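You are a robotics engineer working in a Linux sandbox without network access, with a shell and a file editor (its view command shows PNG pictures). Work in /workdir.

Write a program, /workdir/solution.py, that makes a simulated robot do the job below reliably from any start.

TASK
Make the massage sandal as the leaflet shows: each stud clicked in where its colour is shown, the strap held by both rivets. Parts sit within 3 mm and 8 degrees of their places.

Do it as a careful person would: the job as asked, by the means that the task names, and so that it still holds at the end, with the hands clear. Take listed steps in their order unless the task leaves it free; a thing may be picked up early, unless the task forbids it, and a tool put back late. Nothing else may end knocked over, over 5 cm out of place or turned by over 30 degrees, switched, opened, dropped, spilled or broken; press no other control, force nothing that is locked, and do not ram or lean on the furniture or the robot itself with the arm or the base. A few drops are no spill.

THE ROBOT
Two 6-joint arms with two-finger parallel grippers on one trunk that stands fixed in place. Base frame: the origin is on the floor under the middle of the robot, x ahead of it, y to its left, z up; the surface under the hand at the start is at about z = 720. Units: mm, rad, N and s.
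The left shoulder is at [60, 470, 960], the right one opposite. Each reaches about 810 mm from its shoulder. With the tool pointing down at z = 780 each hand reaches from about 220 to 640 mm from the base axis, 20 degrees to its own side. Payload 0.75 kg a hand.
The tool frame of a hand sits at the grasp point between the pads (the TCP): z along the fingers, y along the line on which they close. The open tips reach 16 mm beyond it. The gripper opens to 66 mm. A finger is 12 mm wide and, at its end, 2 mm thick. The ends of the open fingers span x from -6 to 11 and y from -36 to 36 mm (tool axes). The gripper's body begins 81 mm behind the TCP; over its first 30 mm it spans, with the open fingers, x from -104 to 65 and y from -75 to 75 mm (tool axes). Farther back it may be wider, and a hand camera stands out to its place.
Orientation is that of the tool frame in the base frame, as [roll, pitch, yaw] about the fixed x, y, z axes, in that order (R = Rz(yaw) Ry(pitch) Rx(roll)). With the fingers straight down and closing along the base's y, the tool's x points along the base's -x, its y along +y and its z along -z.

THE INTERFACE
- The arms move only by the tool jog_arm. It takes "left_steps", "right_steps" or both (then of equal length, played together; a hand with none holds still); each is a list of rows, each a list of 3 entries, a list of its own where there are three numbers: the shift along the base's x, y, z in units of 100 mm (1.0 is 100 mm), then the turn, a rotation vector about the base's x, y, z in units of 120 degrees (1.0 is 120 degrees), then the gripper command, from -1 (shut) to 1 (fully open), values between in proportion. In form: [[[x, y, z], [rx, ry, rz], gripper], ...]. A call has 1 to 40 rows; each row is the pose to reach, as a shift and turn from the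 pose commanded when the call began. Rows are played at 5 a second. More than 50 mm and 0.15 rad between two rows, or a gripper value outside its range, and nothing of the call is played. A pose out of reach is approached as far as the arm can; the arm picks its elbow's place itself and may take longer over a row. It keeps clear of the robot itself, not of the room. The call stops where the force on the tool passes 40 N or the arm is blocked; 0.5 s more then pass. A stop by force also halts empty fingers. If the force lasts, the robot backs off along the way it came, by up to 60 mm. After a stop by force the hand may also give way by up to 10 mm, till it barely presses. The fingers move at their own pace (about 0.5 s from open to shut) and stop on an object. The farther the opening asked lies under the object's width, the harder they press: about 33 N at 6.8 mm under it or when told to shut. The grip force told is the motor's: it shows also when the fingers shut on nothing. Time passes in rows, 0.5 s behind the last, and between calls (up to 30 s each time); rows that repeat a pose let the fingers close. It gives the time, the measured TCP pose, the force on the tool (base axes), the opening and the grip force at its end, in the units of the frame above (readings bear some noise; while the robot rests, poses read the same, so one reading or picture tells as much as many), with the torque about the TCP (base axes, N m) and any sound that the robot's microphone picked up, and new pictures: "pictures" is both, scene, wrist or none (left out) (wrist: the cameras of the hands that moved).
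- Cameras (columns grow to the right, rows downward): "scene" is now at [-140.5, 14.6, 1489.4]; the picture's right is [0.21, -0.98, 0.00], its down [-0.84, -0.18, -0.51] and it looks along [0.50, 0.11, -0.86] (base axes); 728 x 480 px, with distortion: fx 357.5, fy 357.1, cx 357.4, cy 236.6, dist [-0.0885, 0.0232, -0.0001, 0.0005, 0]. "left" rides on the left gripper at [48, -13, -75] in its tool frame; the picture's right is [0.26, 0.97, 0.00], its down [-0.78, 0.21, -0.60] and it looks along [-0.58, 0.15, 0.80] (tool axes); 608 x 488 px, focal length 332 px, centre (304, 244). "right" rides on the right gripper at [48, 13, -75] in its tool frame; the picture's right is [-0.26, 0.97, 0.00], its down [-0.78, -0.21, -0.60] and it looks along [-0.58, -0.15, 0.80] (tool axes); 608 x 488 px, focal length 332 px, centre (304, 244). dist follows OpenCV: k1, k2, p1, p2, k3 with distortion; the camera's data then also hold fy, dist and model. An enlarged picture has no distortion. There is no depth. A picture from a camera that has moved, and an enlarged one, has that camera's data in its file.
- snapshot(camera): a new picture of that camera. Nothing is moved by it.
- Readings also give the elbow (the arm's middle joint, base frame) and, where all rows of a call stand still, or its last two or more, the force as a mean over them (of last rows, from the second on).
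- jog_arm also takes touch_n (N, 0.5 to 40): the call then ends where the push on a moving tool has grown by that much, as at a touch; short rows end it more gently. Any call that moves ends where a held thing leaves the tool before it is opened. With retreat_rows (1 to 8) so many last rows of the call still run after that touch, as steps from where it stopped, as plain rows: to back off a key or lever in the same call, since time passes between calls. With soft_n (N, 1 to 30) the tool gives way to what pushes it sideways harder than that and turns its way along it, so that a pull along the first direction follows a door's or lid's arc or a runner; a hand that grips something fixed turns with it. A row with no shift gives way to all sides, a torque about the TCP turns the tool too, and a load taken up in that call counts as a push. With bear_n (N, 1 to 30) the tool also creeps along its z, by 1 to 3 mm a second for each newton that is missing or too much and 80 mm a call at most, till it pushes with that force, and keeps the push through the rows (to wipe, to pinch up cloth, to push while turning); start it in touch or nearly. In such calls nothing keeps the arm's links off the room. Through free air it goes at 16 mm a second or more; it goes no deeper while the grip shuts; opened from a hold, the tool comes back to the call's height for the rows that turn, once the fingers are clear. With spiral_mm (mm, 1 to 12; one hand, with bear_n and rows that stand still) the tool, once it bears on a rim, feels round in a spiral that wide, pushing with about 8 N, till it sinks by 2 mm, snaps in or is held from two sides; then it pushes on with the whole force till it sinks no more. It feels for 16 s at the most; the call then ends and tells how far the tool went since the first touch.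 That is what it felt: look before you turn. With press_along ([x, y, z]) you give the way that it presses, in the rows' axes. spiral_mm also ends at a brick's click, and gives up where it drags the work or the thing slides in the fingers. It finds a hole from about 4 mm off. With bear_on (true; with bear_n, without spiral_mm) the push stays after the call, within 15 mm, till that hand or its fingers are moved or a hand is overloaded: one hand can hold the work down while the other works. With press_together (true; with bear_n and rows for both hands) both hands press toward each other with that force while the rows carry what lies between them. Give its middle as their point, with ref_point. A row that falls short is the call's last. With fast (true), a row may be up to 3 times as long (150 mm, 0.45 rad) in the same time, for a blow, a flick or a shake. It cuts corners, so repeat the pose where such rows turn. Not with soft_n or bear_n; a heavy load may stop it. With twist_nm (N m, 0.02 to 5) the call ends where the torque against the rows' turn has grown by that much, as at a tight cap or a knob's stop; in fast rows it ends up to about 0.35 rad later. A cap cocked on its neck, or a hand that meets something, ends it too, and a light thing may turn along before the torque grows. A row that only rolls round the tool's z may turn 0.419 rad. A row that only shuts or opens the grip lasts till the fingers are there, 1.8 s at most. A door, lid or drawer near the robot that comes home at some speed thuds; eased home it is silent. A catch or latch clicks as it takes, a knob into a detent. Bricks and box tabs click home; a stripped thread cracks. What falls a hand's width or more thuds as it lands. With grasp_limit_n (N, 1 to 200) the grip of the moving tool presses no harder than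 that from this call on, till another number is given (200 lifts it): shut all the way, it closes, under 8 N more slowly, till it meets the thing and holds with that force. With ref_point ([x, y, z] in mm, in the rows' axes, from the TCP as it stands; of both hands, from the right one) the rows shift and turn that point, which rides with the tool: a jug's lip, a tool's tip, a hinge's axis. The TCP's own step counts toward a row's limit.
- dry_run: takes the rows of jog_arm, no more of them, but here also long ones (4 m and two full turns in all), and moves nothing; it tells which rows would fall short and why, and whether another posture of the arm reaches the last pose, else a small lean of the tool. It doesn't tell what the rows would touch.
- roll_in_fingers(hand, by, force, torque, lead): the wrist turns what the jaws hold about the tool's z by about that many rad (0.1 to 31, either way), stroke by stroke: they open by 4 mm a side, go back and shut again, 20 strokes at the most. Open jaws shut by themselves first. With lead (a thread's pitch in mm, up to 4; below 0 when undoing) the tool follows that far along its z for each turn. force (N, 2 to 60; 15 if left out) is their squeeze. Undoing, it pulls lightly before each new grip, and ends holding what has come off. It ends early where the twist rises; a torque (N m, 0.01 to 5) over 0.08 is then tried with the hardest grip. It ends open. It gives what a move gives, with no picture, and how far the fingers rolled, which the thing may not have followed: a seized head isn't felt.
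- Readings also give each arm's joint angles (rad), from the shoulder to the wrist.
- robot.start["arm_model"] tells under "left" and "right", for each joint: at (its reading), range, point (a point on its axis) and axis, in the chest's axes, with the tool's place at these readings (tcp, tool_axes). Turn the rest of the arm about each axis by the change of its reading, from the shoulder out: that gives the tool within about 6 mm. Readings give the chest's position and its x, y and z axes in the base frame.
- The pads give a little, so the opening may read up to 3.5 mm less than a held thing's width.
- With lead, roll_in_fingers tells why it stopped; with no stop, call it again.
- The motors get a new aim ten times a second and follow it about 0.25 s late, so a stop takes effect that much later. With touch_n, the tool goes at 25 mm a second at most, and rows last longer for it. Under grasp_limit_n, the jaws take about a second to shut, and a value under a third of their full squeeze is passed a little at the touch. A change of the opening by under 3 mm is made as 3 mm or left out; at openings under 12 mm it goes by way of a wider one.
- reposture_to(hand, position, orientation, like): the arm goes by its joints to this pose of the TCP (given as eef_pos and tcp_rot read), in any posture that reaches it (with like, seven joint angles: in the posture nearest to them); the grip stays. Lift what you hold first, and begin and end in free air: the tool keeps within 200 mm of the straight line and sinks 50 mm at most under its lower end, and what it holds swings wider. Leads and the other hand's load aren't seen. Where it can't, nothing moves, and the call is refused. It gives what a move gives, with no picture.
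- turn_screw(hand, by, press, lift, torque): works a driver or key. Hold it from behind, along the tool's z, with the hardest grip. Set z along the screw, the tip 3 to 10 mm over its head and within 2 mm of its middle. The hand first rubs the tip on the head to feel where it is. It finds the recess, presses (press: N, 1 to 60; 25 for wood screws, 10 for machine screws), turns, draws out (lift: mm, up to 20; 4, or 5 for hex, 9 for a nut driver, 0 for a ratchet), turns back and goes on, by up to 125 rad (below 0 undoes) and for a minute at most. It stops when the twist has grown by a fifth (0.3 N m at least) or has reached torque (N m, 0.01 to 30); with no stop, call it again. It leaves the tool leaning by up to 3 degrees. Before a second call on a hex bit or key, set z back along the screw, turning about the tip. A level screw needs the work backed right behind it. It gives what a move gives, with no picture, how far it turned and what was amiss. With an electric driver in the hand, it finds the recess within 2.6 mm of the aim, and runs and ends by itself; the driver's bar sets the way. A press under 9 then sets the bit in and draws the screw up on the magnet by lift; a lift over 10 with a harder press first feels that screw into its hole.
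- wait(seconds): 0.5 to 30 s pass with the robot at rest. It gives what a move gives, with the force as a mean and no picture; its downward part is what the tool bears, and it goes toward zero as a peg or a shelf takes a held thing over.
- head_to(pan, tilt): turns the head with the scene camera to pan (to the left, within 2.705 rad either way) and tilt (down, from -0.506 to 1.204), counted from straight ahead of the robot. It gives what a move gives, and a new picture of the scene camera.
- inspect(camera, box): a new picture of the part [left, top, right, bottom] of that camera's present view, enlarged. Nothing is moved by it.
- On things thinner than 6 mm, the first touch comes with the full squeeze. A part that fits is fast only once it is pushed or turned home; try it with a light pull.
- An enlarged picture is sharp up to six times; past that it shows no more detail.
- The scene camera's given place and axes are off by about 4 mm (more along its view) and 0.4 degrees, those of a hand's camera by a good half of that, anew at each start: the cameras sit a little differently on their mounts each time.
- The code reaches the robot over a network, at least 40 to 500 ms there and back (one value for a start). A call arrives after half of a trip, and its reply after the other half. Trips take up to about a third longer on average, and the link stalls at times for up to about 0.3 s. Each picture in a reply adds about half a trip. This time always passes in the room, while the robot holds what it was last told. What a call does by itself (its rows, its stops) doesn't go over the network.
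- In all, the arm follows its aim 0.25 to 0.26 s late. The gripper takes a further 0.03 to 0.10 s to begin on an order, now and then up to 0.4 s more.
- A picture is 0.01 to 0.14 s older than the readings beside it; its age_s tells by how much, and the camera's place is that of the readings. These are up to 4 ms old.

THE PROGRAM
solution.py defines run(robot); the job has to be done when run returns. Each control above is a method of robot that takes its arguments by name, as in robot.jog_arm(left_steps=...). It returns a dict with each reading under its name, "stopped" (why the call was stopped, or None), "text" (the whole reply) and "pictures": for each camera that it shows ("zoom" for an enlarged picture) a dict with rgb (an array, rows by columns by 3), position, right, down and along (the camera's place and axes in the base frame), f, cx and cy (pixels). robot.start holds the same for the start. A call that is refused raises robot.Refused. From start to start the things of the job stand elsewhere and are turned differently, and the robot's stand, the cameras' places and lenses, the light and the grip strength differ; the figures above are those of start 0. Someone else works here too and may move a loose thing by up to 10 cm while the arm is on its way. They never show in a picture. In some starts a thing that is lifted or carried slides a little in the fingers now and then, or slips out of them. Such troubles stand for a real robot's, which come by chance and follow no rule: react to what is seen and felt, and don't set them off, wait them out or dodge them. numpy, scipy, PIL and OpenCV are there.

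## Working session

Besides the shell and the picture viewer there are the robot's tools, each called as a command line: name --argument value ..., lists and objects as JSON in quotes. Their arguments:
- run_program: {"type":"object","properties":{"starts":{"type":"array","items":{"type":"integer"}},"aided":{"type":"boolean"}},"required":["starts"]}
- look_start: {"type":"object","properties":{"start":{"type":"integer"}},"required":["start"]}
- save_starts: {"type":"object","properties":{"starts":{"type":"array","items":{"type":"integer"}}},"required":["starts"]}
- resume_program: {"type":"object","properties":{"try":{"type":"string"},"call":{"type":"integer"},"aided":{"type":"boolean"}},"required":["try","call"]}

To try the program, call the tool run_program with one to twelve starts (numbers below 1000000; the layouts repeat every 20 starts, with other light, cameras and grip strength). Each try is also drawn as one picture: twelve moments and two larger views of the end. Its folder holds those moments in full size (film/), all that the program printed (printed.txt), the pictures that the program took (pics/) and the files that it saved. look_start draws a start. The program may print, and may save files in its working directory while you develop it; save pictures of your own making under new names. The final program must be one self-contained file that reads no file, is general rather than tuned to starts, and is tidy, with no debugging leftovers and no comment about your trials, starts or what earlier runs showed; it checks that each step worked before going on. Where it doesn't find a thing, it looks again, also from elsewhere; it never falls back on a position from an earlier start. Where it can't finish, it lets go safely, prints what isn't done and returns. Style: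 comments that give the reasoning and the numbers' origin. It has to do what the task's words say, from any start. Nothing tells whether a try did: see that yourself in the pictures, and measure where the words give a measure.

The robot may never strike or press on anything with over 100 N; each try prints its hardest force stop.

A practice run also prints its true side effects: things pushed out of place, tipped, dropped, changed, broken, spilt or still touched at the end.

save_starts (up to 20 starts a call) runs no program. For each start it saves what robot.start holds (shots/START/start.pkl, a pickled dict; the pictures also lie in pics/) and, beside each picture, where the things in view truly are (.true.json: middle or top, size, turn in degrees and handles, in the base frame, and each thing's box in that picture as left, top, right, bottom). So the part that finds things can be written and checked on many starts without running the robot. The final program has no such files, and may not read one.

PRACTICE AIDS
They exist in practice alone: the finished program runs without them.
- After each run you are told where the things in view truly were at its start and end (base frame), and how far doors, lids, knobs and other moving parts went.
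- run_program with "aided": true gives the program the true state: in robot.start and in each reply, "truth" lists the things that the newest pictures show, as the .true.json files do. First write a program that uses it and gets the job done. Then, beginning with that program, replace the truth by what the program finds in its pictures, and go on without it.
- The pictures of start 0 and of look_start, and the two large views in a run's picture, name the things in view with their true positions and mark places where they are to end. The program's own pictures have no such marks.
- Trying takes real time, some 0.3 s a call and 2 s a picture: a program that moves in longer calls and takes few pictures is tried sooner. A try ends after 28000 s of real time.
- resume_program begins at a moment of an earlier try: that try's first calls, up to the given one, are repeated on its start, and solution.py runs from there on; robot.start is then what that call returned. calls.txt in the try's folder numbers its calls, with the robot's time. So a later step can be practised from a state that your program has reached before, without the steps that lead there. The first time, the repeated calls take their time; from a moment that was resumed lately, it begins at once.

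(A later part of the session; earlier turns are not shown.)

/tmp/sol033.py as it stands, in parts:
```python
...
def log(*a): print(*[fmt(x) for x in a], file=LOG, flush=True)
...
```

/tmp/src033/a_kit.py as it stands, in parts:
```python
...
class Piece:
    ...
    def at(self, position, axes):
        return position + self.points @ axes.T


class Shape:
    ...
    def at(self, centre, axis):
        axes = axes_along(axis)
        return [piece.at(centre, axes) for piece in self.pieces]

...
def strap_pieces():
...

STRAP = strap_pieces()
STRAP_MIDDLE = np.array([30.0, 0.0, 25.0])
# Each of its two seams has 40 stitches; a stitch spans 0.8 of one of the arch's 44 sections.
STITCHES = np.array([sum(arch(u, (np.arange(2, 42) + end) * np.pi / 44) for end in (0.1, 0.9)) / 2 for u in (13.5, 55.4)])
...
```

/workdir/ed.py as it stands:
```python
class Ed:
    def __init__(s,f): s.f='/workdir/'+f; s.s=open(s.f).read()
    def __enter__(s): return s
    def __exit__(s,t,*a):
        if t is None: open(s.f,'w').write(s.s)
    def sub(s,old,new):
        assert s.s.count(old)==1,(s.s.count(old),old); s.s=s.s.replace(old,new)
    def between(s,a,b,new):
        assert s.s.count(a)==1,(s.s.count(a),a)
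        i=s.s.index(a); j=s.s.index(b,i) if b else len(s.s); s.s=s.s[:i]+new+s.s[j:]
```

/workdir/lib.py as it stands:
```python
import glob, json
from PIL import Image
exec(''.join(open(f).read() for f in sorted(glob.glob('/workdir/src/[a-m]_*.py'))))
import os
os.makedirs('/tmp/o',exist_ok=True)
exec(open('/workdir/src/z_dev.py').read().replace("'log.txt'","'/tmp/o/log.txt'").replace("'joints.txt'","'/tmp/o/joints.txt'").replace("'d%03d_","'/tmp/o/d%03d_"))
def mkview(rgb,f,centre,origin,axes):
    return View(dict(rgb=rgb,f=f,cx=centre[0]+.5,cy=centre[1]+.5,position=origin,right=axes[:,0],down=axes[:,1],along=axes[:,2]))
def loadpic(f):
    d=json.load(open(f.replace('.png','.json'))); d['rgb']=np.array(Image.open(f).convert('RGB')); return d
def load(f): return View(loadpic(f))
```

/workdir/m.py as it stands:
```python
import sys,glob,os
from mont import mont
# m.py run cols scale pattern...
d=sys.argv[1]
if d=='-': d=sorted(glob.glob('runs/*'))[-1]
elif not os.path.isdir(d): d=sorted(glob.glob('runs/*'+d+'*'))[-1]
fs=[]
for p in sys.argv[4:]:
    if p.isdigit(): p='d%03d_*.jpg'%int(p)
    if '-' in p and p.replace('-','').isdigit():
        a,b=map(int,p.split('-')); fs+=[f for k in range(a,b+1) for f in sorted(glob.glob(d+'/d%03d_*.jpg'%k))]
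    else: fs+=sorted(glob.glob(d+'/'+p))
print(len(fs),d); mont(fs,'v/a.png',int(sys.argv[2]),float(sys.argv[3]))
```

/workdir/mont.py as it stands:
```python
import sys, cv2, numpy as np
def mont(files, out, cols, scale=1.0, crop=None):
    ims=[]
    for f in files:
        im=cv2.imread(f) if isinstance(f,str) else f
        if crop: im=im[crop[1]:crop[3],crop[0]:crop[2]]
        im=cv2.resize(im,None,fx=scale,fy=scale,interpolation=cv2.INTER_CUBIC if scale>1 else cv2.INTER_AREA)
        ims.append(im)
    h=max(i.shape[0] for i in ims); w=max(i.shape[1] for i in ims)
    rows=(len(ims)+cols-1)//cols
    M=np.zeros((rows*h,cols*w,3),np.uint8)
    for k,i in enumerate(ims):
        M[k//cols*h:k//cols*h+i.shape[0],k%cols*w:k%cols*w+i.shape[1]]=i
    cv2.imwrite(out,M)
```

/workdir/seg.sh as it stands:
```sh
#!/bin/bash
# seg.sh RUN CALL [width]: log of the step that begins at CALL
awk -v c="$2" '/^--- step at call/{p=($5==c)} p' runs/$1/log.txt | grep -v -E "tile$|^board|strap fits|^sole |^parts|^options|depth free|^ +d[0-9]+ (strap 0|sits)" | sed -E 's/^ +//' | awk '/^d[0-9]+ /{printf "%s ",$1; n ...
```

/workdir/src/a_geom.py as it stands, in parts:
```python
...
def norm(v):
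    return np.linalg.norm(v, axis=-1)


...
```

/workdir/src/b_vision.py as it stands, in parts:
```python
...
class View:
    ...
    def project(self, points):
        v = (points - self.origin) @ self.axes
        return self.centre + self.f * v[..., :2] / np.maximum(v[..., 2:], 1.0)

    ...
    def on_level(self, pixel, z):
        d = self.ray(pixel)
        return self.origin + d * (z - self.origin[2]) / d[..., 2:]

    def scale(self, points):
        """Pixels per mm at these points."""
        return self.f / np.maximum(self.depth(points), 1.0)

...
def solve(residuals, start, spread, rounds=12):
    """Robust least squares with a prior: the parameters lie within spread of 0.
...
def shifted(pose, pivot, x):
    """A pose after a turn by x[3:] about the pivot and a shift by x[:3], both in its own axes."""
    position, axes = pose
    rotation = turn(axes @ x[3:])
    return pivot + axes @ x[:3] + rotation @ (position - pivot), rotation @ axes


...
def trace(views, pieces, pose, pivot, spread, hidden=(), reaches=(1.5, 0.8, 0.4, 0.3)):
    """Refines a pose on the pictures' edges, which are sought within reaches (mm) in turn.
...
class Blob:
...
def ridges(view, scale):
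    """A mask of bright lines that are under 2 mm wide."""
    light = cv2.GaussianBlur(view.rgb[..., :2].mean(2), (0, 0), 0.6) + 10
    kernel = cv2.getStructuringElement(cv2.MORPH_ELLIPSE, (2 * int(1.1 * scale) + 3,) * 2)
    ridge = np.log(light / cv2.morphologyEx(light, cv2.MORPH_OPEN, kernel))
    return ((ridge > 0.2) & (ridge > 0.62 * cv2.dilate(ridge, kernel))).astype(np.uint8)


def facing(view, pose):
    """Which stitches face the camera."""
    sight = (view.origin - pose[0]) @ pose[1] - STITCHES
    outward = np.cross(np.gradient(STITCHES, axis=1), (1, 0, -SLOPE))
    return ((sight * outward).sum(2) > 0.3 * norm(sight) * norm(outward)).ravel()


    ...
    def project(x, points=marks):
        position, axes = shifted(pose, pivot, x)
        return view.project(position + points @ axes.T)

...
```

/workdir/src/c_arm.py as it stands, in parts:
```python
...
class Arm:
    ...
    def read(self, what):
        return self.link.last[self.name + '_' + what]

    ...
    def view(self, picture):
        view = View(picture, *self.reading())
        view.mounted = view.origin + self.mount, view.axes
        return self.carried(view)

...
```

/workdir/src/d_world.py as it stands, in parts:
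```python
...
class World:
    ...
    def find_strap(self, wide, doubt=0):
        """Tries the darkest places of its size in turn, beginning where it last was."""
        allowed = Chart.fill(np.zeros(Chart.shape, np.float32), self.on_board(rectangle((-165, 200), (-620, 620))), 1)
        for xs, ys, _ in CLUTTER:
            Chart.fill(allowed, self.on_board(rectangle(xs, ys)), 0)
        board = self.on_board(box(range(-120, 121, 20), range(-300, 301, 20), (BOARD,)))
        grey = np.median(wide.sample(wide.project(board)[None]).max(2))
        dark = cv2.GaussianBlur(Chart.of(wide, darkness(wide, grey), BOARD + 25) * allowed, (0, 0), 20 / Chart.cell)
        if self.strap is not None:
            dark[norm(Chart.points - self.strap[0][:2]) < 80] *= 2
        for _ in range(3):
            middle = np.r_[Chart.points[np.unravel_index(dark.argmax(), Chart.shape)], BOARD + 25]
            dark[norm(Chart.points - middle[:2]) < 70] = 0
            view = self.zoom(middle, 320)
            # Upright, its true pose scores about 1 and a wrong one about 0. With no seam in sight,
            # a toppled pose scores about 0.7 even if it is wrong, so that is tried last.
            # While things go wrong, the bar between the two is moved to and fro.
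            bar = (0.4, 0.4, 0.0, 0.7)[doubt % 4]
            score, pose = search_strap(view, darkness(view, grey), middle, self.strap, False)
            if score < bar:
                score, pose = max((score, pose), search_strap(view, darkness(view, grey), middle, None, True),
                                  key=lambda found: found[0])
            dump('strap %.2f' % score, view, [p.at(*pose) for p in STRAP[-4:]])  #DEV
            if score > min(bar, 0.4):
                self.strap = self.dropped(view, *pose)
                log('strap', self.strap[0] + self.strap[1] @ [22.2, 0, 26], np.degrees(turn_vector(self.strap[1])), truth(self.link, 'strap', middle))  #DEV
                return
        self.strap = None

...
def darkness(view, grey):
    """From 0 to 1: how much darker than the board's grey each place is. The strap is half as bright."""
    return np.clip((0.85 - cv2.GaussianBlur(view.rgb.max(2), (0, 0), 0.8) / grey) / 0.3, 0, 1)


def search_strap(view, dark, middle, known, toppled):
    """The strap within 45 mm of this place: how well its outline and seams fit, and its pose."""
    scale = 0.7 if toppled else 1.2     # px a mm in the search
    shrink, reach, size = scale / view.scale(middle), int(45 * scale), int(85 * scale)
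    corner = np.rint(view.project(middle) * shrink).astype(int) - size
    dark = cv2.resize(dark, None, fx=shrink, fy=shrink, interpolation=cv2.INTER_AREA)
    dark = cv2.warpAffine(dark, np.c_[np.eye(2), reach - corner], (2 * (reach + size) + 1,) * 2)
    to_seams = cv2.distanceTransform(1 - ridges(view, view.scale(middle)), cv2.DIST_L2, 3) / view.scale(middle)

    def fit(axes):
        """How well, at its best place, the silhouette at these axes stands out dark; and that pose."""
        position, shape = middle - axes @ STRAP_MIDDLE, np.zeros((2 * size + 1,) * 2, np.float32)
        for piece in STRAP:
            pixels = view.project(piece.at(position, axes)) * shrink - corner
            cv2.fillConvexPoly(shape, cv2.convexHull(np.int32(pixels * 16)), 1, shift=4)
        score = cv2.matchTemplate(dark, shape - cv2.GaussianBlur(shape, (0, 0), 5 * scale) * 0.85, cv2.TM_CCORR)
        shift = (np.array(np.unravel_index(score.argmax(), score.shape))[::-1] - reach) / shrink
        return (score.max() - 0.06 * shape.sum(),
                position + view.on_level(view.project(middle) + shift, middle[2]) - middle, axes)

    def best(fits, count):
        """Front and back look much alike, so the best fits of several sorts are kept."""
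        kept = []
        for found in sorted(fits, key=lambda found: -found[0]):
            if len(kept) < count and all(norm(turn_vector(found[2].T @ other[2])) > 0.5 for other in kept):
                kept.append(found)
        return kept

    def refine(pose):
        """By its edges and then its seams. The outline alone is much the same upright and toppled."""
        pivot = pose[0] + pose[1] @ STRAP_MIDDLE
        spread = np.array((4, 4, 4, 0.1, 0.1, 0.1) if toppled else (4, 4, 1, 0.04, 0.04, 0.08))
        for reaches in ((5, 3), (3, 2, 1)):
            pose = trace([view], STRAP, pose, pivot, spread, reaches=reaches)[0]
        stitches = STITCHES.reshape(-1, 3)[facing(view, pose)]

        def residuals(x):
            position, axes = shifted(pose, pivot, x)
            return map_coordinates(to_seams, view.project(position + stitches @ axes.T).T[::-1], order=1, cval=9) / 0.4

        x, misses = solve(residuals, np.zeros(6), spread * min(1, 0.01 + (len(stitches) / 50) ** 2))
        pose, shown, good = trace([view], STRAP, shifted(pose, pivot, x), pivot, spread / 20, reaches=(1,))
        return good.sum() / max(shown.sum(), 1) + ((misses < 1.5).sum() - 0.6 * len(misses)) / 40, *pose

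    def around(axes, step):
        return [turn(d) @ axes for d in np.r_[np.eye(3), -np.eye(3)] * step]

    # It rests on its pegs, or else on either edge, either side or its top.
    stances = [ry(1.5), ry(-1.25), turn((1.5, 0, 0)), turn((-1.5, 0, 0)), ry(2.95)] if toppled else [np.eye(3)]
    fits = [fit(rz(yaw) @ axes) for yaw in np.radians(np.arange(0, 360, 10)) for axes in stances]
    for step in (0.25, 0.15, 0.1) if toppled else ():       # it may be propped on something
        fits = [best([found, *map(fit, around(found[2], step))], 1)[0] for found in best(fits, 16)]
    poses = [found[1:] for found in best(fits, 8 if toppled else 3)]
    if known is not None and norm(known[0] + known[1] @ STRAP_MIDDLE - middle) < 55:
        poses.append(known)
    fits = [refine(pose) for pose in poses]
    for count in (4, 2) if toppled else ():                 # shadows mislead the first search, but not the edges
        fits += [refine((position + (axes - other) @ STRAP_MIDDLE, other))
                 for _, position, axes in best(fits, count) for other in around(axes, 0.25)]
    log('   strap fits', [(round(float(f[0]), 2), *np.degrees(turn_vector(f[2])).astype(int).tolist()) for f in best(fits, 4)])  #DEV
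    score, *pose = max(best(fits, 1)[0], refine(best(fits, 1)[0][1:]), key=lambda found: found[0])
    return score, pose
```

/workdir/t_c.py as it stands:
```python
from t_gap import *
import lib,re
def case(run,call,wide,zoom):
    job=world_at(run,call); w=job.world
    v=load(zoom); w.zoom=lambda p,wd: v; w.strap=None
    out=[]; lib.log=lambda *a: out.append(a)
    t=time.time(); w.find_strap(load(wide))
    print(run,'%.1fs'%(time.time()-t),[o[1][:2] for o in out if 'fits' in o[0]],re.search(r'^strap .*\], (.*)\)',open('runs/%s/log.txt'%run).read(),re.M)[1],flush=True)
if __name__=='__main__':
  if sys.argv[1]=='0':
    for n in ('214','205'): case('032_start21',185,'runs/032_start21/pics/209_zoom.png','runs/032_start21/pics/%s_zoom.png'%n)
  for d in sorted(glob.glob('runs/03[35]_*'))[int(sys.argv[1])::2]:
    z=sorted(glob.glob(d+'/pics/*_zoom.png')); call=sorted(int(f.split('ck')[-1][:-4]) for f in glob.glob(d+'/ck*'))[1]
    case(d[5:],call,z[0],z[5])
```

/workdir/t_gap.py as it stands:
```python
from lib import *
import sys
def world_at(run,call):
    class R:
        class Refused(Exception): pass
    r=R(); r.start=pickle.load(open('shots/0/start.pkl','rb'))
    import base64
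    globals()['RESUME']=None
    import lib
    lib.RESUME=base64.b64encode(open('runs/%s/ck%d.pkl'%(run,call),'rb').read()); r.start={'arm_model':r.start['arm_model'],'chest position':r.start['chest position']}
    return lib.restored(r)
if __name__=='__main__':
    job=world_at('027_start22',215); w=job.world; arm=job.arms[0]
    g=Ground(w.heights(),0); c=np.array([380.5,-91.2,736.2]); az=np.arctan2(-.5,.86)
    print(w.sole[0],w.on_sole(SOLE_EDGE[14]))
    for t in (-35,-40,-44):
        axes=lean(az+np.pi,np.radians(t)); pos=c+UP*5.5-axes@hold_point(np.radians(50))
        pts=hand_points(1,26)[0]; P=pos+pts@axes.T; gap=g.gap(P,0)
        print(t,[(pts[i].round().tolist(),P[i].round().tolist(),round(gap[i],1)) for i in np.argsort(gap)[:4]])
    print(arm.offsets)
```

```bash
cd /workdir; cat > /tmp/p3.py <<'EOF'
from ed import Ed
with Ed('src/d_world.py') as e:
    e.between("    dark = cv2.resize(dark, None, fx=shrink", "    def best(fits, count):", '''    to_seams = cv2.distanceTransform(1 - ridges(view, view.scale(middle)), cv2.DIST_L2, 3) / view.scale(middle)
    image = cv2.resize(np.dstack([dark, np.exp(-(to_seams / 2) ** 2)]), None, fx=shrink, fy=shrink, interpolation=cv2.INTER_AREA)
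    image = cv2.warpAffine(image, np.c_[np.eye(2), reach - corner], (2 * (reach + size) + 1,) * 2)

    def fit(axes):
        """How well, at its best place, the strap at these axes stands out dark with bright seams; and that pose."""
        position = middle - axes @ STRAP_MIDDLE
        shape, seams = np.zeros((2, 2 * size + 1, 2 * size + 1), np.float32)
        for piece in STRAP:
            pixels = view.project(piece.at(position, axes)) * shrink - corner
            cv2.fillConvexPoly(shape, cv2.convexHull(np.int32(pixels * 16)), 1, shift=4)
        pixels = view.project(position + STITCHES.reshape(-1, 3)[facing(view, (position, axes))] @ axes.T) * shrink - corner
        seams[tuple(np.rint(pixels).astype(int).T[::-1])] = 12 * scale ** 2     # a stitch counts as 12 square mm
        score = cv2.matchTemplate(image, np.dstack([shape - cv2.GaussianBlur(shape, (0, 0), 5 * scale) * 0.85, seams]), cv2.TM_CCORR)
        shift = (np.array(np.unravel_index(score.argmax(), score.shape))[::-1] - reach) / shrink
        return (score.max() - 0.06 * shape.sum() - 0.3 * seams.sum(),
                position + view.on_level(view.project(middle) + shift, middle[2]) - middle, axes)

''')
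    e.between("    def refine(pose):", "    def around(axes, step):", '''    def on_seams(pose, pivot, spread):
        """The pose that lays its stitches on the seams, and by how much those found outweigh those missed."""
        stitches = STITCHES.reshape(-1, 3)[facing(view, pose)]

        def residuals(x):
            position, axes = shifted(pose, pivot, x)
            return map_coordinates(to_seams, view.project(position + stitches @ axes.T).T[::-1], order=1, cval=9) / 0.4

        x, misses = solve(residuals, np.zeros(6), spread * min(1, 0.01 + (len(stitches) / 50) ** 2))
        return shifted(pose, pivot, x), (misses < 1.5).sum() - 0.6 * len(misses)

    def refine(pose):
        """The seams tell upright from toppled, and the lugs front from back."""
        pivot = pose[0] + pose[1] @ STRAP_MIDDLE
        spread = np.array((4, 4, 4, 0.1, 0.1, 0.1) if toppled else (4, 4, 1, 0.04, 0.04, 0.08))
        pose = pose if toppled else on_seams(pose, pivot, spread)[0]
        for reaches in ((5, 3), (3, 2, 1))[not toppled:]:
            pose = trace([view], STRAP, pose, pivot, spread, reaches=reaches)[0]
        pose, stitches = on_seams(pose, pivot, spread)
        pose, shown, good = trace([view], STRAP, pose, pivot, spread / 5, reaches=(2, 1))
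        return good.sum() / max(shown.sum(), 1) + stitches / 40 + (good - 0.3 * shown)[LUGS].sum() / 60, *pose

''')
with Ed('src/a_kit.py') as e:
    e.sub("STRAP = strap_pieces()\n", "STRAP, LUGS = strap_pieces(), [16, 18]\n")
EOF
PYTHONPATH=. python3 /tmp/p3.py;  OMP_NUM_THREADS=1 python3 t_s.py
```

```text
multiprocessing.pool.RemoteTraceback: 
"""
Traceback (most recent call last):
  File "/workdir/t_s.py", line 12, in case
    t=time.time(); score,pose=search_strap(v,darkness(v,grey),middle,None,False)
                              ~~~~~~~~~~~~^^^^^^^^^^^^^^^^^^^^^^^^^^^^^^^^^^^^^^
  File "<string>", line 1518, in search_strap
  File "<string>", line 1478, in fit
cv2.error: OpenCV(4.12.0) /io/opencv/modules/imgproc/src/templmatch.cpp:1168: error: (-215:Assertion failed) (depth == CV_8U || depth == CV_32F) && type == _templ.type() && _img.dims() <= 2 in function 'matchTemplate'

"""

The above exception was the direct cause of the following exception:

Traceback (most recent call last):
  File "/workdir/t_s.py", line 19, in <module>
    with mp.Pool(2) as p: R=p.map(case,cases)
                            ~~~~~^^^^^^^^^^^^
cv2.error: OpenCV(4.12.0) /io/opencv/modules/imgproc/src/templmatch.cpp:1168: error: (-215:Assertion failed) (depth == CV_8U || depth == CV_32F) && type == _templ.type() && _img.dims() <= 2 in function 'matchTemplate'
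```

```bash
cd /workdir; sed -i 's/image = cv2.warpAffine(image, np.c_/image = cv2.warpAffine(np.float32(image), np.c_/' src/d_world.py;  OMP_NUM_THREADS=1 python3 t_s.py 2>&1 | tail -20
```

```text
63 032_start21 185 0.6s score 0.09 second -0.61 err -174 tilt 25/90 ([0, 0, 0], 0)
64 032_start21 185 0.5s score 0.14 second -0.58 err -172 tilt 27/90 ([0, 0, 0], 0)
65 [1.10710301 1.4340301  1.70490681]
```

```bash
cd /workdir; cat > /tmp/p4.py <<'EOF'
from ed import Ed
with Ed('src/d_world.py') as e:
    e.sub("scores about 1 and a wrong one about 0.", "scores over 1 and a wrong one about 0.")
    e.sub("bar = (0.4, 0.4, 0.0, 0.7)[doubt % 4]", "bar = (0.6, 0.6, 0.1, 0.9)[doubt % 4]")
    e.sub("search_strap(view, darkness(view, grey), middle, None, True)", "search_strap(view, darkness(view, grey), middle, self.strap, True)")
    e.sub("    if known is not None and norm(", "    if known is not None and (known[1][2, 2] < 0.85) == toppled and norm(")
EOF
PYTHONPATH=. python3 /tmp/p4.py; python3 - <<'EOF'
import sys; sys.argv=['',0]
from t_c import *
for n in ('214','205'): case('032_start21',185,'runs/032_start21/pics/209_zoom.png','runs/032_start21/pics/%s_zoom.png'%n)
EOF
./seg.sh 036_start34 351 170 | tail -32
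```

```text
032_start21 6.4s [[(-0.03, -23, 13, -173), (-0.32, -22, -4, -8)], [(0.95, 16, 79, -1), (0.19, -151, 78, -10)]] -18.0, 0
032_start21 6.6s [[(-0.03, -22, 12, -172), (-0.57, 7, 0, 0)], [(0.72, 16, 77, 0), (0.45, -136, 7, -107)]] -18.0, 0
--- step at call 351 t 597.2 cpu 40.29
strap [297.6, 24.7, 764.0] [-91.6, 124.7, -4.2] ([313.0, 19.0, 763.0], -112.0, 0)
PICK right yellow [487.9, -297.1, 738.0] [-0.34, -0.94, -0.0] tool [0.12, 0.32, -0.94] angle -110.0 width 16 29
arrived right [1.64, 1.09, 1.59] [0.13, 0.04, -0.26]
d140 part [-1.8, 4.1, 0.4] [-0.36, -0.93, -0.01] [76.0, 35.0] [76.0, 35.0]
miss [-1.97, -0.45, -1.01] [0.0, -0.8, 1.1]
d141 part [-0.43, -1.99, -0.63] [-0.36, -0.93, -0.01] [75.0, 31.0] [75.0, 31.0]
ease [-0.4, 0.4, 5.3] [0.2, 12.2, 0.0, 8.1, -18.5, -12.4] [-9.0, -3.0, 21.7]
d142 part [0.49, -0.67, -0.2] [-0.36, -0.93, -0.01] [75.0, 32.0] [75.0, 32.0]
grip miss [-3.8, 1.2, 8.2] True
d143 part [-0.1, 0.05, -0.02] [-0.36, -0.93, -0.01] [75.0, 31.0] [75.0, 31.0]
grip miss [-3.7, 0.6, 8.0] True
d144 part [0.15, 0.01, -0.31] [-0.36, -0.93, -0.01] [75.0, 31.0] [75.0, 31.0]
grip miss [-3.3, 0.9, 8.2] True
FAILED the fingers do not get round a yellow part
```

```bash
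cd /workdir; python3 m.py runs/036_start34 3 0.7 5 140 142; grep -n "^board" runs/036_start34/log.txt | head -8;  ./seg.sh 036_start37 595 170 | tail -22
```

```text
3 runs/036_start34
4:board 7 [408.8, 4.0, 0.0] 0.33
125:board 8 [408.9, 3.9, 0.0] 0.31
175:board 8 [408.9, 4.0, 0.0] 0.32
210:board 8 [408.9, 4.0, 0.0] 0.31
282:board 9 [408.9, 3.7, 0.0] 0.3
311:board 9 [408.9, 3.7, 0.0] 0.3
369:board 10 [408.9, 2.1, 0.0] 0.29
435:board 10 [408.9, 2.1, 0.0] 0.29
--- step at call 595 t 1154.6 cpu 95.75
d226 strap [484.8, -495.6, 752.0] [-0.3, 0.1, -64.4] ([474.0, -489.0, 753.0], -65.0, 0)
PICK right yellow [434.5, -289.0, 740.8] [0.91, 0.02, 0.42] tool [0.0, 0.0, -1.0] angle -115.13 width 5.56 15.56
arrived right [-0.24, -1.17, -0.66] [0.09, 0.29, -0.02]
d230 part [-4.9, 3.1, 0.3] [0.88, 0.01, 0.48] [80.0, 31.0] [74.0, 31.0]
miss [0.08, -0.07, 0.2] [2.6, 0.2, 1.7]
d231 part [-0.48, -0.05, 0.05] [0.88, 0.01, 0.48] [76.0, 34.0] [74.0, 34.0]
ease [0.38, -0.18, 0.48] [-0.1, 8.1, 0.0, -1.3, -14.2, 0.8] [0.1, -0.7, 8.9]
ease [1.1, 0.5, 3.4] [0.2, 9.6, 0.0, 1.7, -8.3, -1.0] [-5.1, -3.2, 16.9]
d232 part [-0.21, -0.14, -1.0] [0.94, 0.01, 0.33] [76.0, 36.0] [63.0, 35.0]
grip miss [1.5, -0.6, 4.0] True
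ease [-1.87, -0.31, 1.18] [0.4, 8.4, 0.0, 3.4, -5.8, -2.0] [-3.6, -3.0, 8.7]
ease [-1.2, 0.2, 4.2] [-0.3, 11.0, 0.0, -2.8, -19.4, 1.7] [-9.3, -5.3, 17.9]
d233 part [0.59, 0.17, 0.09] [0.87, 0.02, 0.49] [76.0, 35.0] [72.0, 35.0]
grip miss [-2.0, -0.1, 4.3] True
ease [2.16, 0.5, 1.35] [0.2, 7.1, -0.0, 1.7, 4.9, -1.0] [-3.5, -2.0, 6.5]
ease [2.1, 0.7, 4.5] [0.3, 11.8, -0.0, 2.5, -1.8, -1.5] [-6.6, -3.2, 15.0]
d234 part [-0.47, 0.08, 0.13] [0.87, 0.02, 0.49] [77.0, 34.0] [74.0, 34.0]
ease [2.3, 0.6, 4.3] [0.3, 11.3, -0.0, 2.8, 0.2, -1.7] [-5.8, -3.7, 23.0]
d235 part [-0.0, -0.17, -0.15] [0.87, 0.02, 0.49] [77.0, 34.0] [74.0, 34.0]
grip miss [2.2, -0.7, 4.7] True
FAILED the fingers do not get round a yellow part
```

View /workdir/v/a.png

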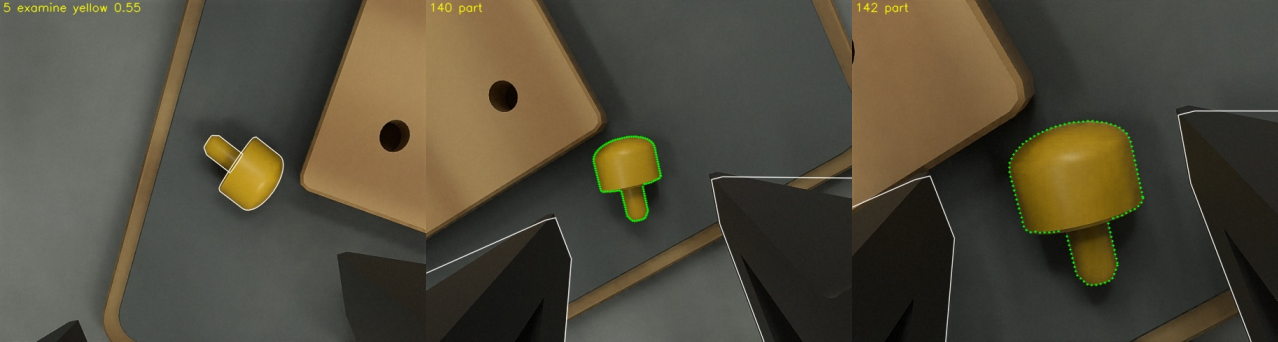

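```bash
cd /workdir; ./seg.sh 036_start35 93 200 | tail -8; ./seg.sh 036_start27 834 170 | tail -22; ./seg.sh 036_start27 880 170 | tail -24
```

```text
--- step at call 93 t 192.8 cpu 9.9
d36 strap [458.5, -549.9, 754.4] [-3.5, -3.0, 61.0] ([463.0, -554.0, 753.0], 62.0, 0)
tow? () [(73.9, 'right', 5)]
arrived right [-1.57, 1.17, -0.13] [0.15, 0.13, 0.15]
d40 part [27.1, 9.2, -28.5] [-0.62, -0.06, -0.78] [66.0, 36.0] [37.0, 7.0]
FAILED it is not where it was
grip miss [1.23, 1.65, 1.11] False
[shut] 1571.1 [454.7, -159.1, 747.7] F [-4.9, -0.8, 4.9] w 10.9  
d331 held [-1.5, -0.1, 20.8] -28.47 -0.01 [52.0, 0.0] [42.0, 0.0] 5
USE brass -28.47 5.77 11 1.57
arrived right [0.52, 0.19, 0.4] [0.11, -0.07, 0.27]
spots 8 [7, 0, 8, 4, 9, 2]
d332 sole [7.7, -8.1, 2.9] [-2.71, -0.77, 2.74] 298 279.0
miss [-0.38, -0.02, 0.8] [1.0, 2.0, 1.5]
d333 held [-2.1, -1.2, 21.7] -33.12 -0.12 [55.0, 0.0] [44.0, 0.0] 5
d334 sole [0.62, 0.12, 0.36] [-0.09, -0.02, 0.06] 203 191.0
d335 tip [2.2, 1.0, 10.9] [0.1, 0.08, -0.99] hole [0.0] [0.0, 0.0, 0.0]
ease [1.34, -0.02, 1.23] [-0.3, 11.0, -1.8, -1.5, -6.2, 1.8] [-0.5, -2.5, 1.4]
d336 held [-1.8, -0.3, 21.9] -27.67 -0.01 [53.0, 0.0] [42.0, 0.0] 5
d337 sole [-0.2, 0.4, -0.09] [0.36, 0.08, -0.01] 176 155.0
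d338 tip [-0.8, -2.0, 5.6] [-0.1, -0.1, -0.99] hole [0.0] [0.0, 0.0, 0.0]
ease [-0.34, -0.95, -0.61] [0.1, 10.1, -9.9, 0.9, -5.5, 1.0] [-3.6, -6.9, 1.3]
ease [-0.12, -0.06, -0.15] [0.1, 0.8, -3.5, 0.4, -0.4, -0.1] [-3.6, -5.8, 1.1]
ease [0.08, 0.34, 2.65] [-0.0, 7.3, -2.4, -0.1, -4.1, 1.0] [-3.1, -7.4, 4.1]
[stroke -0.7 [0.1 0.3]] 1592.8 [286.1, -80.4, 790.8] F [-3.1, -7.4, 4.1] w 10.9  
[bear -0.6] 1595.0 [286.5, -79.6, 790.8] F [-2.3, -6.3, 6.1] w 10.9  
d339 held [-1.8, -1.5, 24.0] -19.15 -0.08 [60.0, 0.0] [50.0, 0.0] 5
FAILED the brass part has swung in the fingers
miss [-0.91, 1.37, 1.52] [0.9, 2.2, 0.8]
d344 held [-1.9, -1.4, 24.1] -17.11 -0.09 [59.0, 0.0] [48.0, 0.0] 5
d345 sole [1.34, 0.22, 0.66] [0.34, 0.86, 0.46] 139 122.0
d346 tip [-0.4, -1.8, 10.7] [0.04, -0.04, -1.0] hole [0.0] [0.0, 0.0, 0.0]
ease [0.24, -0.64, 0.26] [-0.2, 9.3, 1.1, -1.3, -5.5, 1.5] [0.8, 2.2, 0.7]
d347 held [-1.9, -1.2, 23.8] -21.01 -0.08 [56.0, 0.0] [42.0, 0.0] 5
d348 sole [-0.41, -0.26, -0.25] [0.71, 0.35, 0.04] 124 110.0
d349 tip [0.1, 0.5, 4.8] [-0.03, 0.05, -1.0] hole [0.0] [0.0, 0.0, 0.0]
ease [-0.73, -1.72, -0.65] [-0.1, 5.8, 0.3, -0.8, -3.3, 0.9] [-2.0, -3.8, 1.1]
ease [-0.68, -0.7, -1.47] [2.1, 0.0, 0.0, -3.8, -7.4, 5.3] [-0.6, -1.6, 1.0]
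ease [0.11, 0.47, -0.18] [-0.1, 0.0, -4.0, -1.0, 2.6, -0.1] [-1.3, -3.1, 0.6]
ease [-0.19, 0.84, 0.04] [-0.1, 6.0, -0.0, -0.5, -3.2, 0.8] [-2.1, -4.5, 0.8]
[stroke 2.0 [-0.2  0.8]] 1632.0 [282.4, -86.4, 792.4] F [-2.1, -4.5, 0.8] w 10.9  
[bear 2.1] 1634.2 [282.6, -86.0, 792.3] F [-1.9, -4.4, 5.9] w 10.9  
d350 held [-2.0, -1.1, 23.8] -21.26 -0.06 [55.0, 0.0] [44.0, 0.0] 5
d351 sole [-0.02, 0.39, -0.31] [0.4, -0.05, 0.01] 147 124.0
d352 tip [-0.31, 0.92, -1.77] [-0.04, 0.03, -1.0] hole [0.0] [0.0, 0.0, 0.0]
SLIDE brass -1.78 off 0.97 1.77
STOPPED stopped in row 5 (right hand): it sank and bears again, or is held from two sides; the commanded pose is now the measured one
[felt 8.0 [ 1.3 -4.9]] 1641.7 [284.1, -91.7, 786.2] F [-0.3, -0.9, 1.2] w 10.9 stopped in row 5 (right hand): it sank and bears again, or is held from two sides; the com 
d353 miss [-2.9, -4.5, -6.5] [0.4, -0.5, -2.6]
miss [0.47, 0.03, -0.19] [3.9, 6.2, -2.4]
d354 held [-2.7, -0.0, 15.6] -63.87 -0.01 [44.0, 17.0] [35.0, 13.0] 5
FAILED the brass part has swung in the fingers
```

```bash
cd /workdir; python3 m.py runs/036_start27 4 0.55 331 332 336 339 347 350 353 354; cp v/a.png v/b.png; python3 m.py runs/036_start35 3 0.55 40 45; grep -n -A8 "tow? ()" runs/036_start35/log.txt | grep "part \[" | head; python3 sm.py 036_start27 | tail -1 | rev | cut -c1-300 | rev
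```

```text
8 runs/036_start27
2 runs/036_start35
156-    part [27.1, 9.2, -28.5] [-0.62, -0.06, -0.78] [66.0, 36.0] [37.0, 7.0]
172-    part [19.2, 7.9, -20.7] [-0.68, -0.06, -0.73] [67.0, 36.0] [31.0, 2.0]
188-    part [3.2, 4.0, 1.7] [0.57, 0.13, -0.81] [71.0, 0.0] [45.0, 0.0]
191-    part [-2.24, -0.94, 0.4] [0.01, 0.03, -1.0] [68.0, 10.0] [68.0, 1.0]bash: rev: command not found
bash: rev: command not found
```

View /workdir/v/b.png

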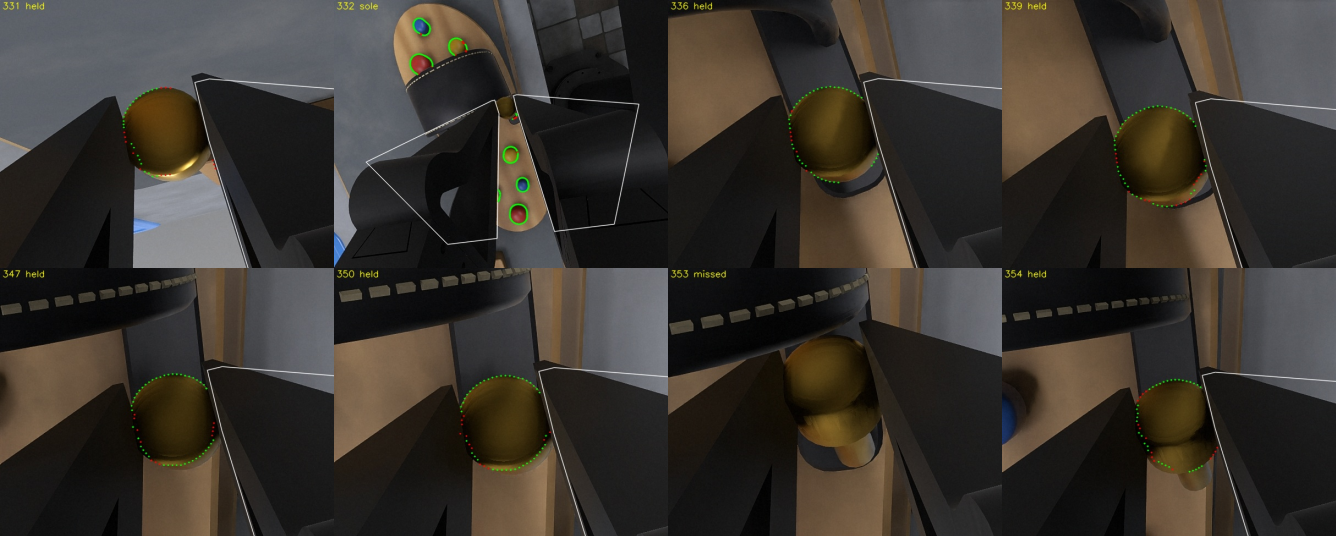

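View /workdir/v/a.png

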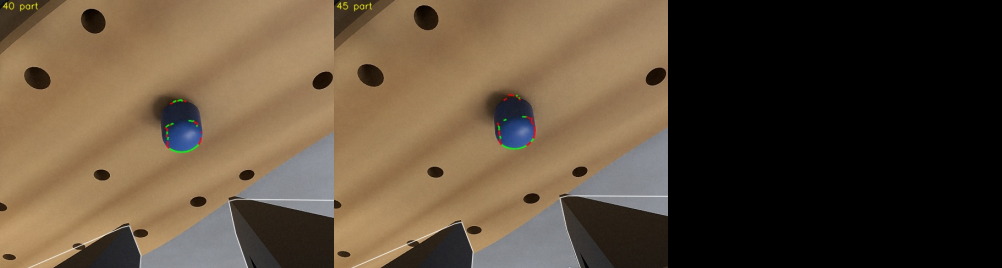

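```bash
cd /workdir; ./seg.sh 036_start39 952 170 | tail -9; ./seg.sh 036_start39 977 170 | tail -14; ./seg.sh 036_start38 843 170 | tail -12;  ./seg.sh 036_start39 720 170 | tail -8
```

```text
TOUCH brass -0.39 -0.6 [-1.6, -1.7, 5.9]
grip miss [-0.97, 1.05, 1.44] False
ease [-1.3, -3.0, -1.5] [0.0, 10.6, 0.0, -5.8, -9.1, 10.6] [-0.9, 0.1, 1.9]
ease [0.1, 0.63, 0.37] [-0.3, 2.5, 0.0, -12.6, -16.1, 18.9] [-0.9, 0.2, 4.2]
d381 part [0.28, -0.29, 0.04] [0.74, -0.67, -0.04] [60.0, 5.0] [60.0, 5.0]
TOUCH brass -0.4 -0.29 [-1.6, -0.6, 5.9]
grip miss [-0.56, -0.68, 0.6] False
[shut] 2110.3 [332.2, -230.7, 746.9] F [-1.4, 0.6, 3.6] w 0.0  
FAILED the fingers missed a brass part
PICK right brass [345.3, -246.3, 736.0] [0.42, -0.91, -0.0] tool [0.63, -0.15, -0.77] angle -50.0 width 13 23
arrived right [0.89, -1.15, -0.52] [0.03, -0.53, -0.12]
d386 part [-6.0, -8.8, -1.5] [0.41, -0.91, 0.0] [63.0, 33.0] [63.0, 33.0]
miss [0.95, -0.05, 0.53] [-1.6, -2.7, 2.6]
d387 part [1.61, 0.95, 0.01] [0.41, -0.91, 0.01] [62.0, 30.0] [62.0, 30.0]
ease [0.41, 1.7, -0.28] [0.5, 13.3, -2.9, -3.6, -5.8, 7.7] [-1.1, -1.5, 1.8]
ease [-0.52, -2.32, 0.3] [-0.4, 11.5, -0.7, -5.5, 1.7, 6.5] [-1.9, -1.5, 1.4]
d388 part [0.63, 0.39, -0.05] [0.41, -0.91, 0.01] [60.0, 29.0] [60.0, 29.0]
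TOUCH brass -0.41 -0.6 [-3.9, -3.4, 7.2]
grip miss [-0.28, 2.35, 0.09] False
[shut] 2156.7 [337.3, -243.4, 747.8] F [-2.4, -3.5, 6.1] w 12.2  
LAY brass 16.22 [387.3, 144.9, 747.6] [1.0, 0.0, -0.01] [0.4, 0.51, -0.77]
STOPPED stopped in row 1 (right hand): the held thing left the tool; the commanded pose is now the measured one
FAILED it slipped out of the right hand
d321 part [6.8, -1.5, 4.7] [-0.9, -0.43, -0.03] [57.0, 50.0] [56.0, 47.0]
miss [0.05, 0.72, -0.01] [0.6, 1.7, 1.0]
d322 part [0.25, 1.3, -0.68] [-0.9, -0.42, -0.11] [57.0, 44.0] [47.0, 40.0]
ease [1.3, 1.7, 4.5] [0.0, 9.5, -0.2, -0.1, -5.4, 1.0] [-2.9, -3.6, 7.0]
ease [0.1, 1.8, -3.2] [-0.1, 16.3, -0.0, -0.9, -6.6, 1.5] [1.6, 1.0, 1.9]
d323 part [-0.13, 0.62, -0.15] [-0.9, -0.42, -0.11] [57.0, 50.0] [46.0, 50.0]
ease [-1.05, 1.42, -0.43] [-0.1, 0.0, -9.4, -1.8, 21.9, -2.3] [-4.5, -1.0, 1.6]
d324 part [0.09, -0.02, -0.52] [-0.9, -0.42, -0.11] [57.0, 50.0] [45.0, 50.0]
ease [-0.52, 1.25, -0.22] [-1.0, 0.0, -0.0, -6.3, 1.9, 1.8] [-3.2, 0.4, 1.7]
grip miss [1.11, -0.79, 0.17] False
[shut] 1663.2 [394.2, -142.7, 749.7] F [-2.4, 1.6, 7.2] w 7.8  
FAILED the fingers missed a brass part
miss [0.39, 1.19, -0.78] [1.7, -0.1, 1.1]
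d288 part [0.5, -1.89, 2.22] [-0.71, 0.7, 0.01] [64.0, 31.0] [64.0, 31.0]
ease [-0.19, -0.3, 1.1] [0.5, 10.1, -2.2, 5.0, -3.9, -4.2] [-2.9, 1.6, 2.1]
ease [-0.47, 0.25, -0.79] [-0.1, 13.2, -3.7, 0.2, -6.5, -1.5] [-4.0, 1.4, 2.2]
d289 part [-0.1, -0.41, 0.0] [-0.71, 0.7, 0.02] [64.0, 30.0] [61.0, 30.0]
grip miss [0.73, -0.44, -0.59] False
[shut] 1603.6 [429.8, 297.6, 748.0] F [-2.8, 0.9, 2.1] w 17.1  
FAILED the fingers missed a blue part
```

```bash
cd /workdir; python3 m.py runs/036_start39 4 0.55 381 386 388 289; cp v/a.png v/b.png; python3 m.py runs/036_start38 4 0.55 321 322 324; python3 -c "
import cv2,numpy as np
a,b=cv2.imread('v/a.png'),cv2.imread('v/b.png'); w=max(a.shape[1],b.shape[1]); cv2.imwrite('v/a.png',np.vstack([np.pad(x,((0,0),(0,w-x.shape[1]),(0,0))) for x in (b,a)]))"; python3 sm.py 036_start39 | tail -1 | grep -o "@720.*" | cut -c1-1200;  python3 sm.py 036_start38 | tail -1 | grep -o "@781.*"; ./seg.sh 036_start39 952 170 | head -5
```

```text
4 runs/036_start39
3 runs/036_start38
@720 l bl(426,295,736) a-100 w15 FAILED the fingers missed a blue part | @738 l bl(427,294,736) a-110 w15 lay | @763 l bl(380,115,736) a-90 lay | @788 r bl(372,127,736) a50 SET9 try1 | @849 strap l | @913 r br(373,-261,745) a10 felt SET10 | @952 r br(343,-242,736) a-50 FAILED the fingers missed a brass part | @977 r br(345,-246,736) a-50 lay STOPPED stopped in row 1 (right hand): the held thing left the tool; t FAILED it slipped out of the right hand | @1000 r br(406,-267,751) a120 w14 lay | @1026 l br(308,125,736) a-90 lay | @1053 l br(398,151,736) a50 felt SET11 | @1093 END []
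@781 FAILED no part that is still needed can be taken | @788 tow++++ | @816 r br(389,-154,736) a70 FAILED the fingers do not get round a brass part | @843 r br(389,-154,736) a70 FAILED the fingers missed a brass part | @865 r br(388,-149,736) a-110 w5.56 lay | @890 r br(306,-187,736) a50 SET11 | @934 END []
--- step at call 952 t 2055.0 cpu 155.8
PICK right brass [343.3, -242.0, 736.0] [0.77, -0.64, -0.0] tool [0.49, -0.41, -0.77] angle -50.0 width 12 25
arrived right [-0.06, 0.03, -0.77] [-0.43, -0.0, 0.03]
d378 part [-13.6, -5.7, -3.1] [0.74, -0.67, -0.05] [64.0, 20.0] [64.0, 20.0]
miss [0.32, 1.73, 0.6] [-0.4, 0.4, 1.8]
```

View /workdir/v/a.png

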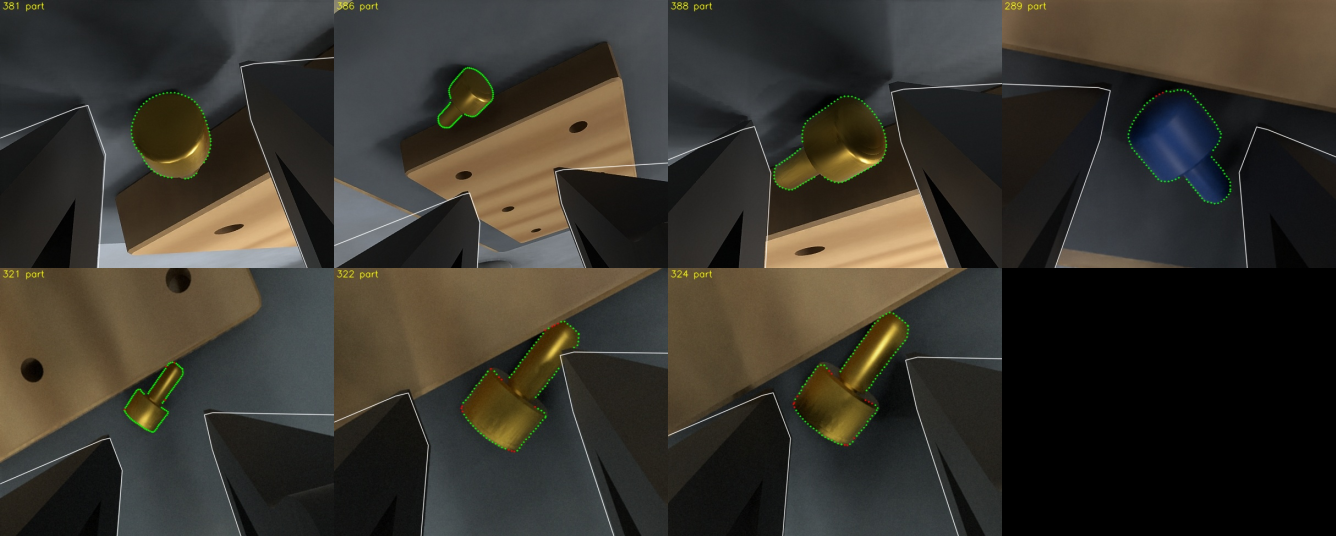

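```bash
cd /workdir; cat > holds.py <<'EOF'
import re,glob,collections,sys,numpy as np
C=collections.defaultdict(collections.Counter)
for d in sum([glob.glob('runs/%s_*'%r) for r in sys.argv[1:]],[]):
    for s in open(d+'/log.txt').read().split('--- step at call ')[1:]:
        m=re.search(r'^PICK (\w+) (\w+) (\[.*?\]) (\[.*?\]) tool (\[.*?\]) angle (\S+) width (\S+) (\S+)',s,re.M)
        if not m: continue
        kind=m[2]; ax=np.array(eval(m[4])); tool=np.array(eval(m[5])); a=float(m[6]); w=float(m[7]); full={'red':20,'yellow':16,'blue':13,'brass':12}[kind]
        t='stem' if w<6 else 'end' if w>20 and w!=full and (kind!='red' or w==22) else 'skew' if abs(w-full)>.01 else 'up' if ax[2]<-.95 else 'down' if ax[2]>.95 else ('cr' if float(m[8])-w<12 else '')+('+50' if 0<a<57 else '-50' if -57<a<=0 else 'lay')
        f=re.findall(r'FAILED (.*)',s[m.start():]); C[t+(' '+kind if t in('+50','-50') else '')][re.sub('red|yellow|blue|brass|left|right','',f[0])[:34] if f else 'ok']+=1
for k in sorted(C): print(k,dict(C[k]))
EOF
python3 holds.py 032 033 035 036
```

```text
+50 blue {'ok': 29, 'it is not where it was': 1}
+50 brass {'ok': 35, 'the sole is not where it was': 1}
+50 red {'ok': 14, 'a  part is not where it was': 1}
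+50 yellow {'ok': 69, 'the sole is not where it was': 1, 'the  part does not look as it shou': 5, 'the fingers missed a  part': 1, 'the sole does not look as it shoul': 1, 'it is not where it was': 1}
-50 blue {'ok': 10, 'the sole does not look as it shoul': 4}
-50 brass {'ok': 3, 'the fingers missed a  part': 1, 'the  part has swung in the fingers': 1}
-50 red {'ok': 2}
-50 yellow {'ok': 6}
cr-50 {'the fingers missed a  part': 1}
crlay {'ok': 4}
down {'ok': 9}
end {'ok': 13}
lay {'ok': 103, 'it is not where it was': 2, 'the fingers do not get round a  pa': 3}
skew {'ok': 14, 'a  part is not where it was': 1, 'the fingers missed a  part': 2, 'it slipped out of the  hand': 1, 'the fingers do not get round a  pa': 1}
stem {'ok': 16, 'it is not where it was': 2, 'the fingers do not get round a  pa': 1, 'the fingers missed a  part': 1}
up {'ok': 120, 'the  arm was stopped: stopped in r': 1, 'a  part is not where it was': 1, 'it is not where it was': 1}
```

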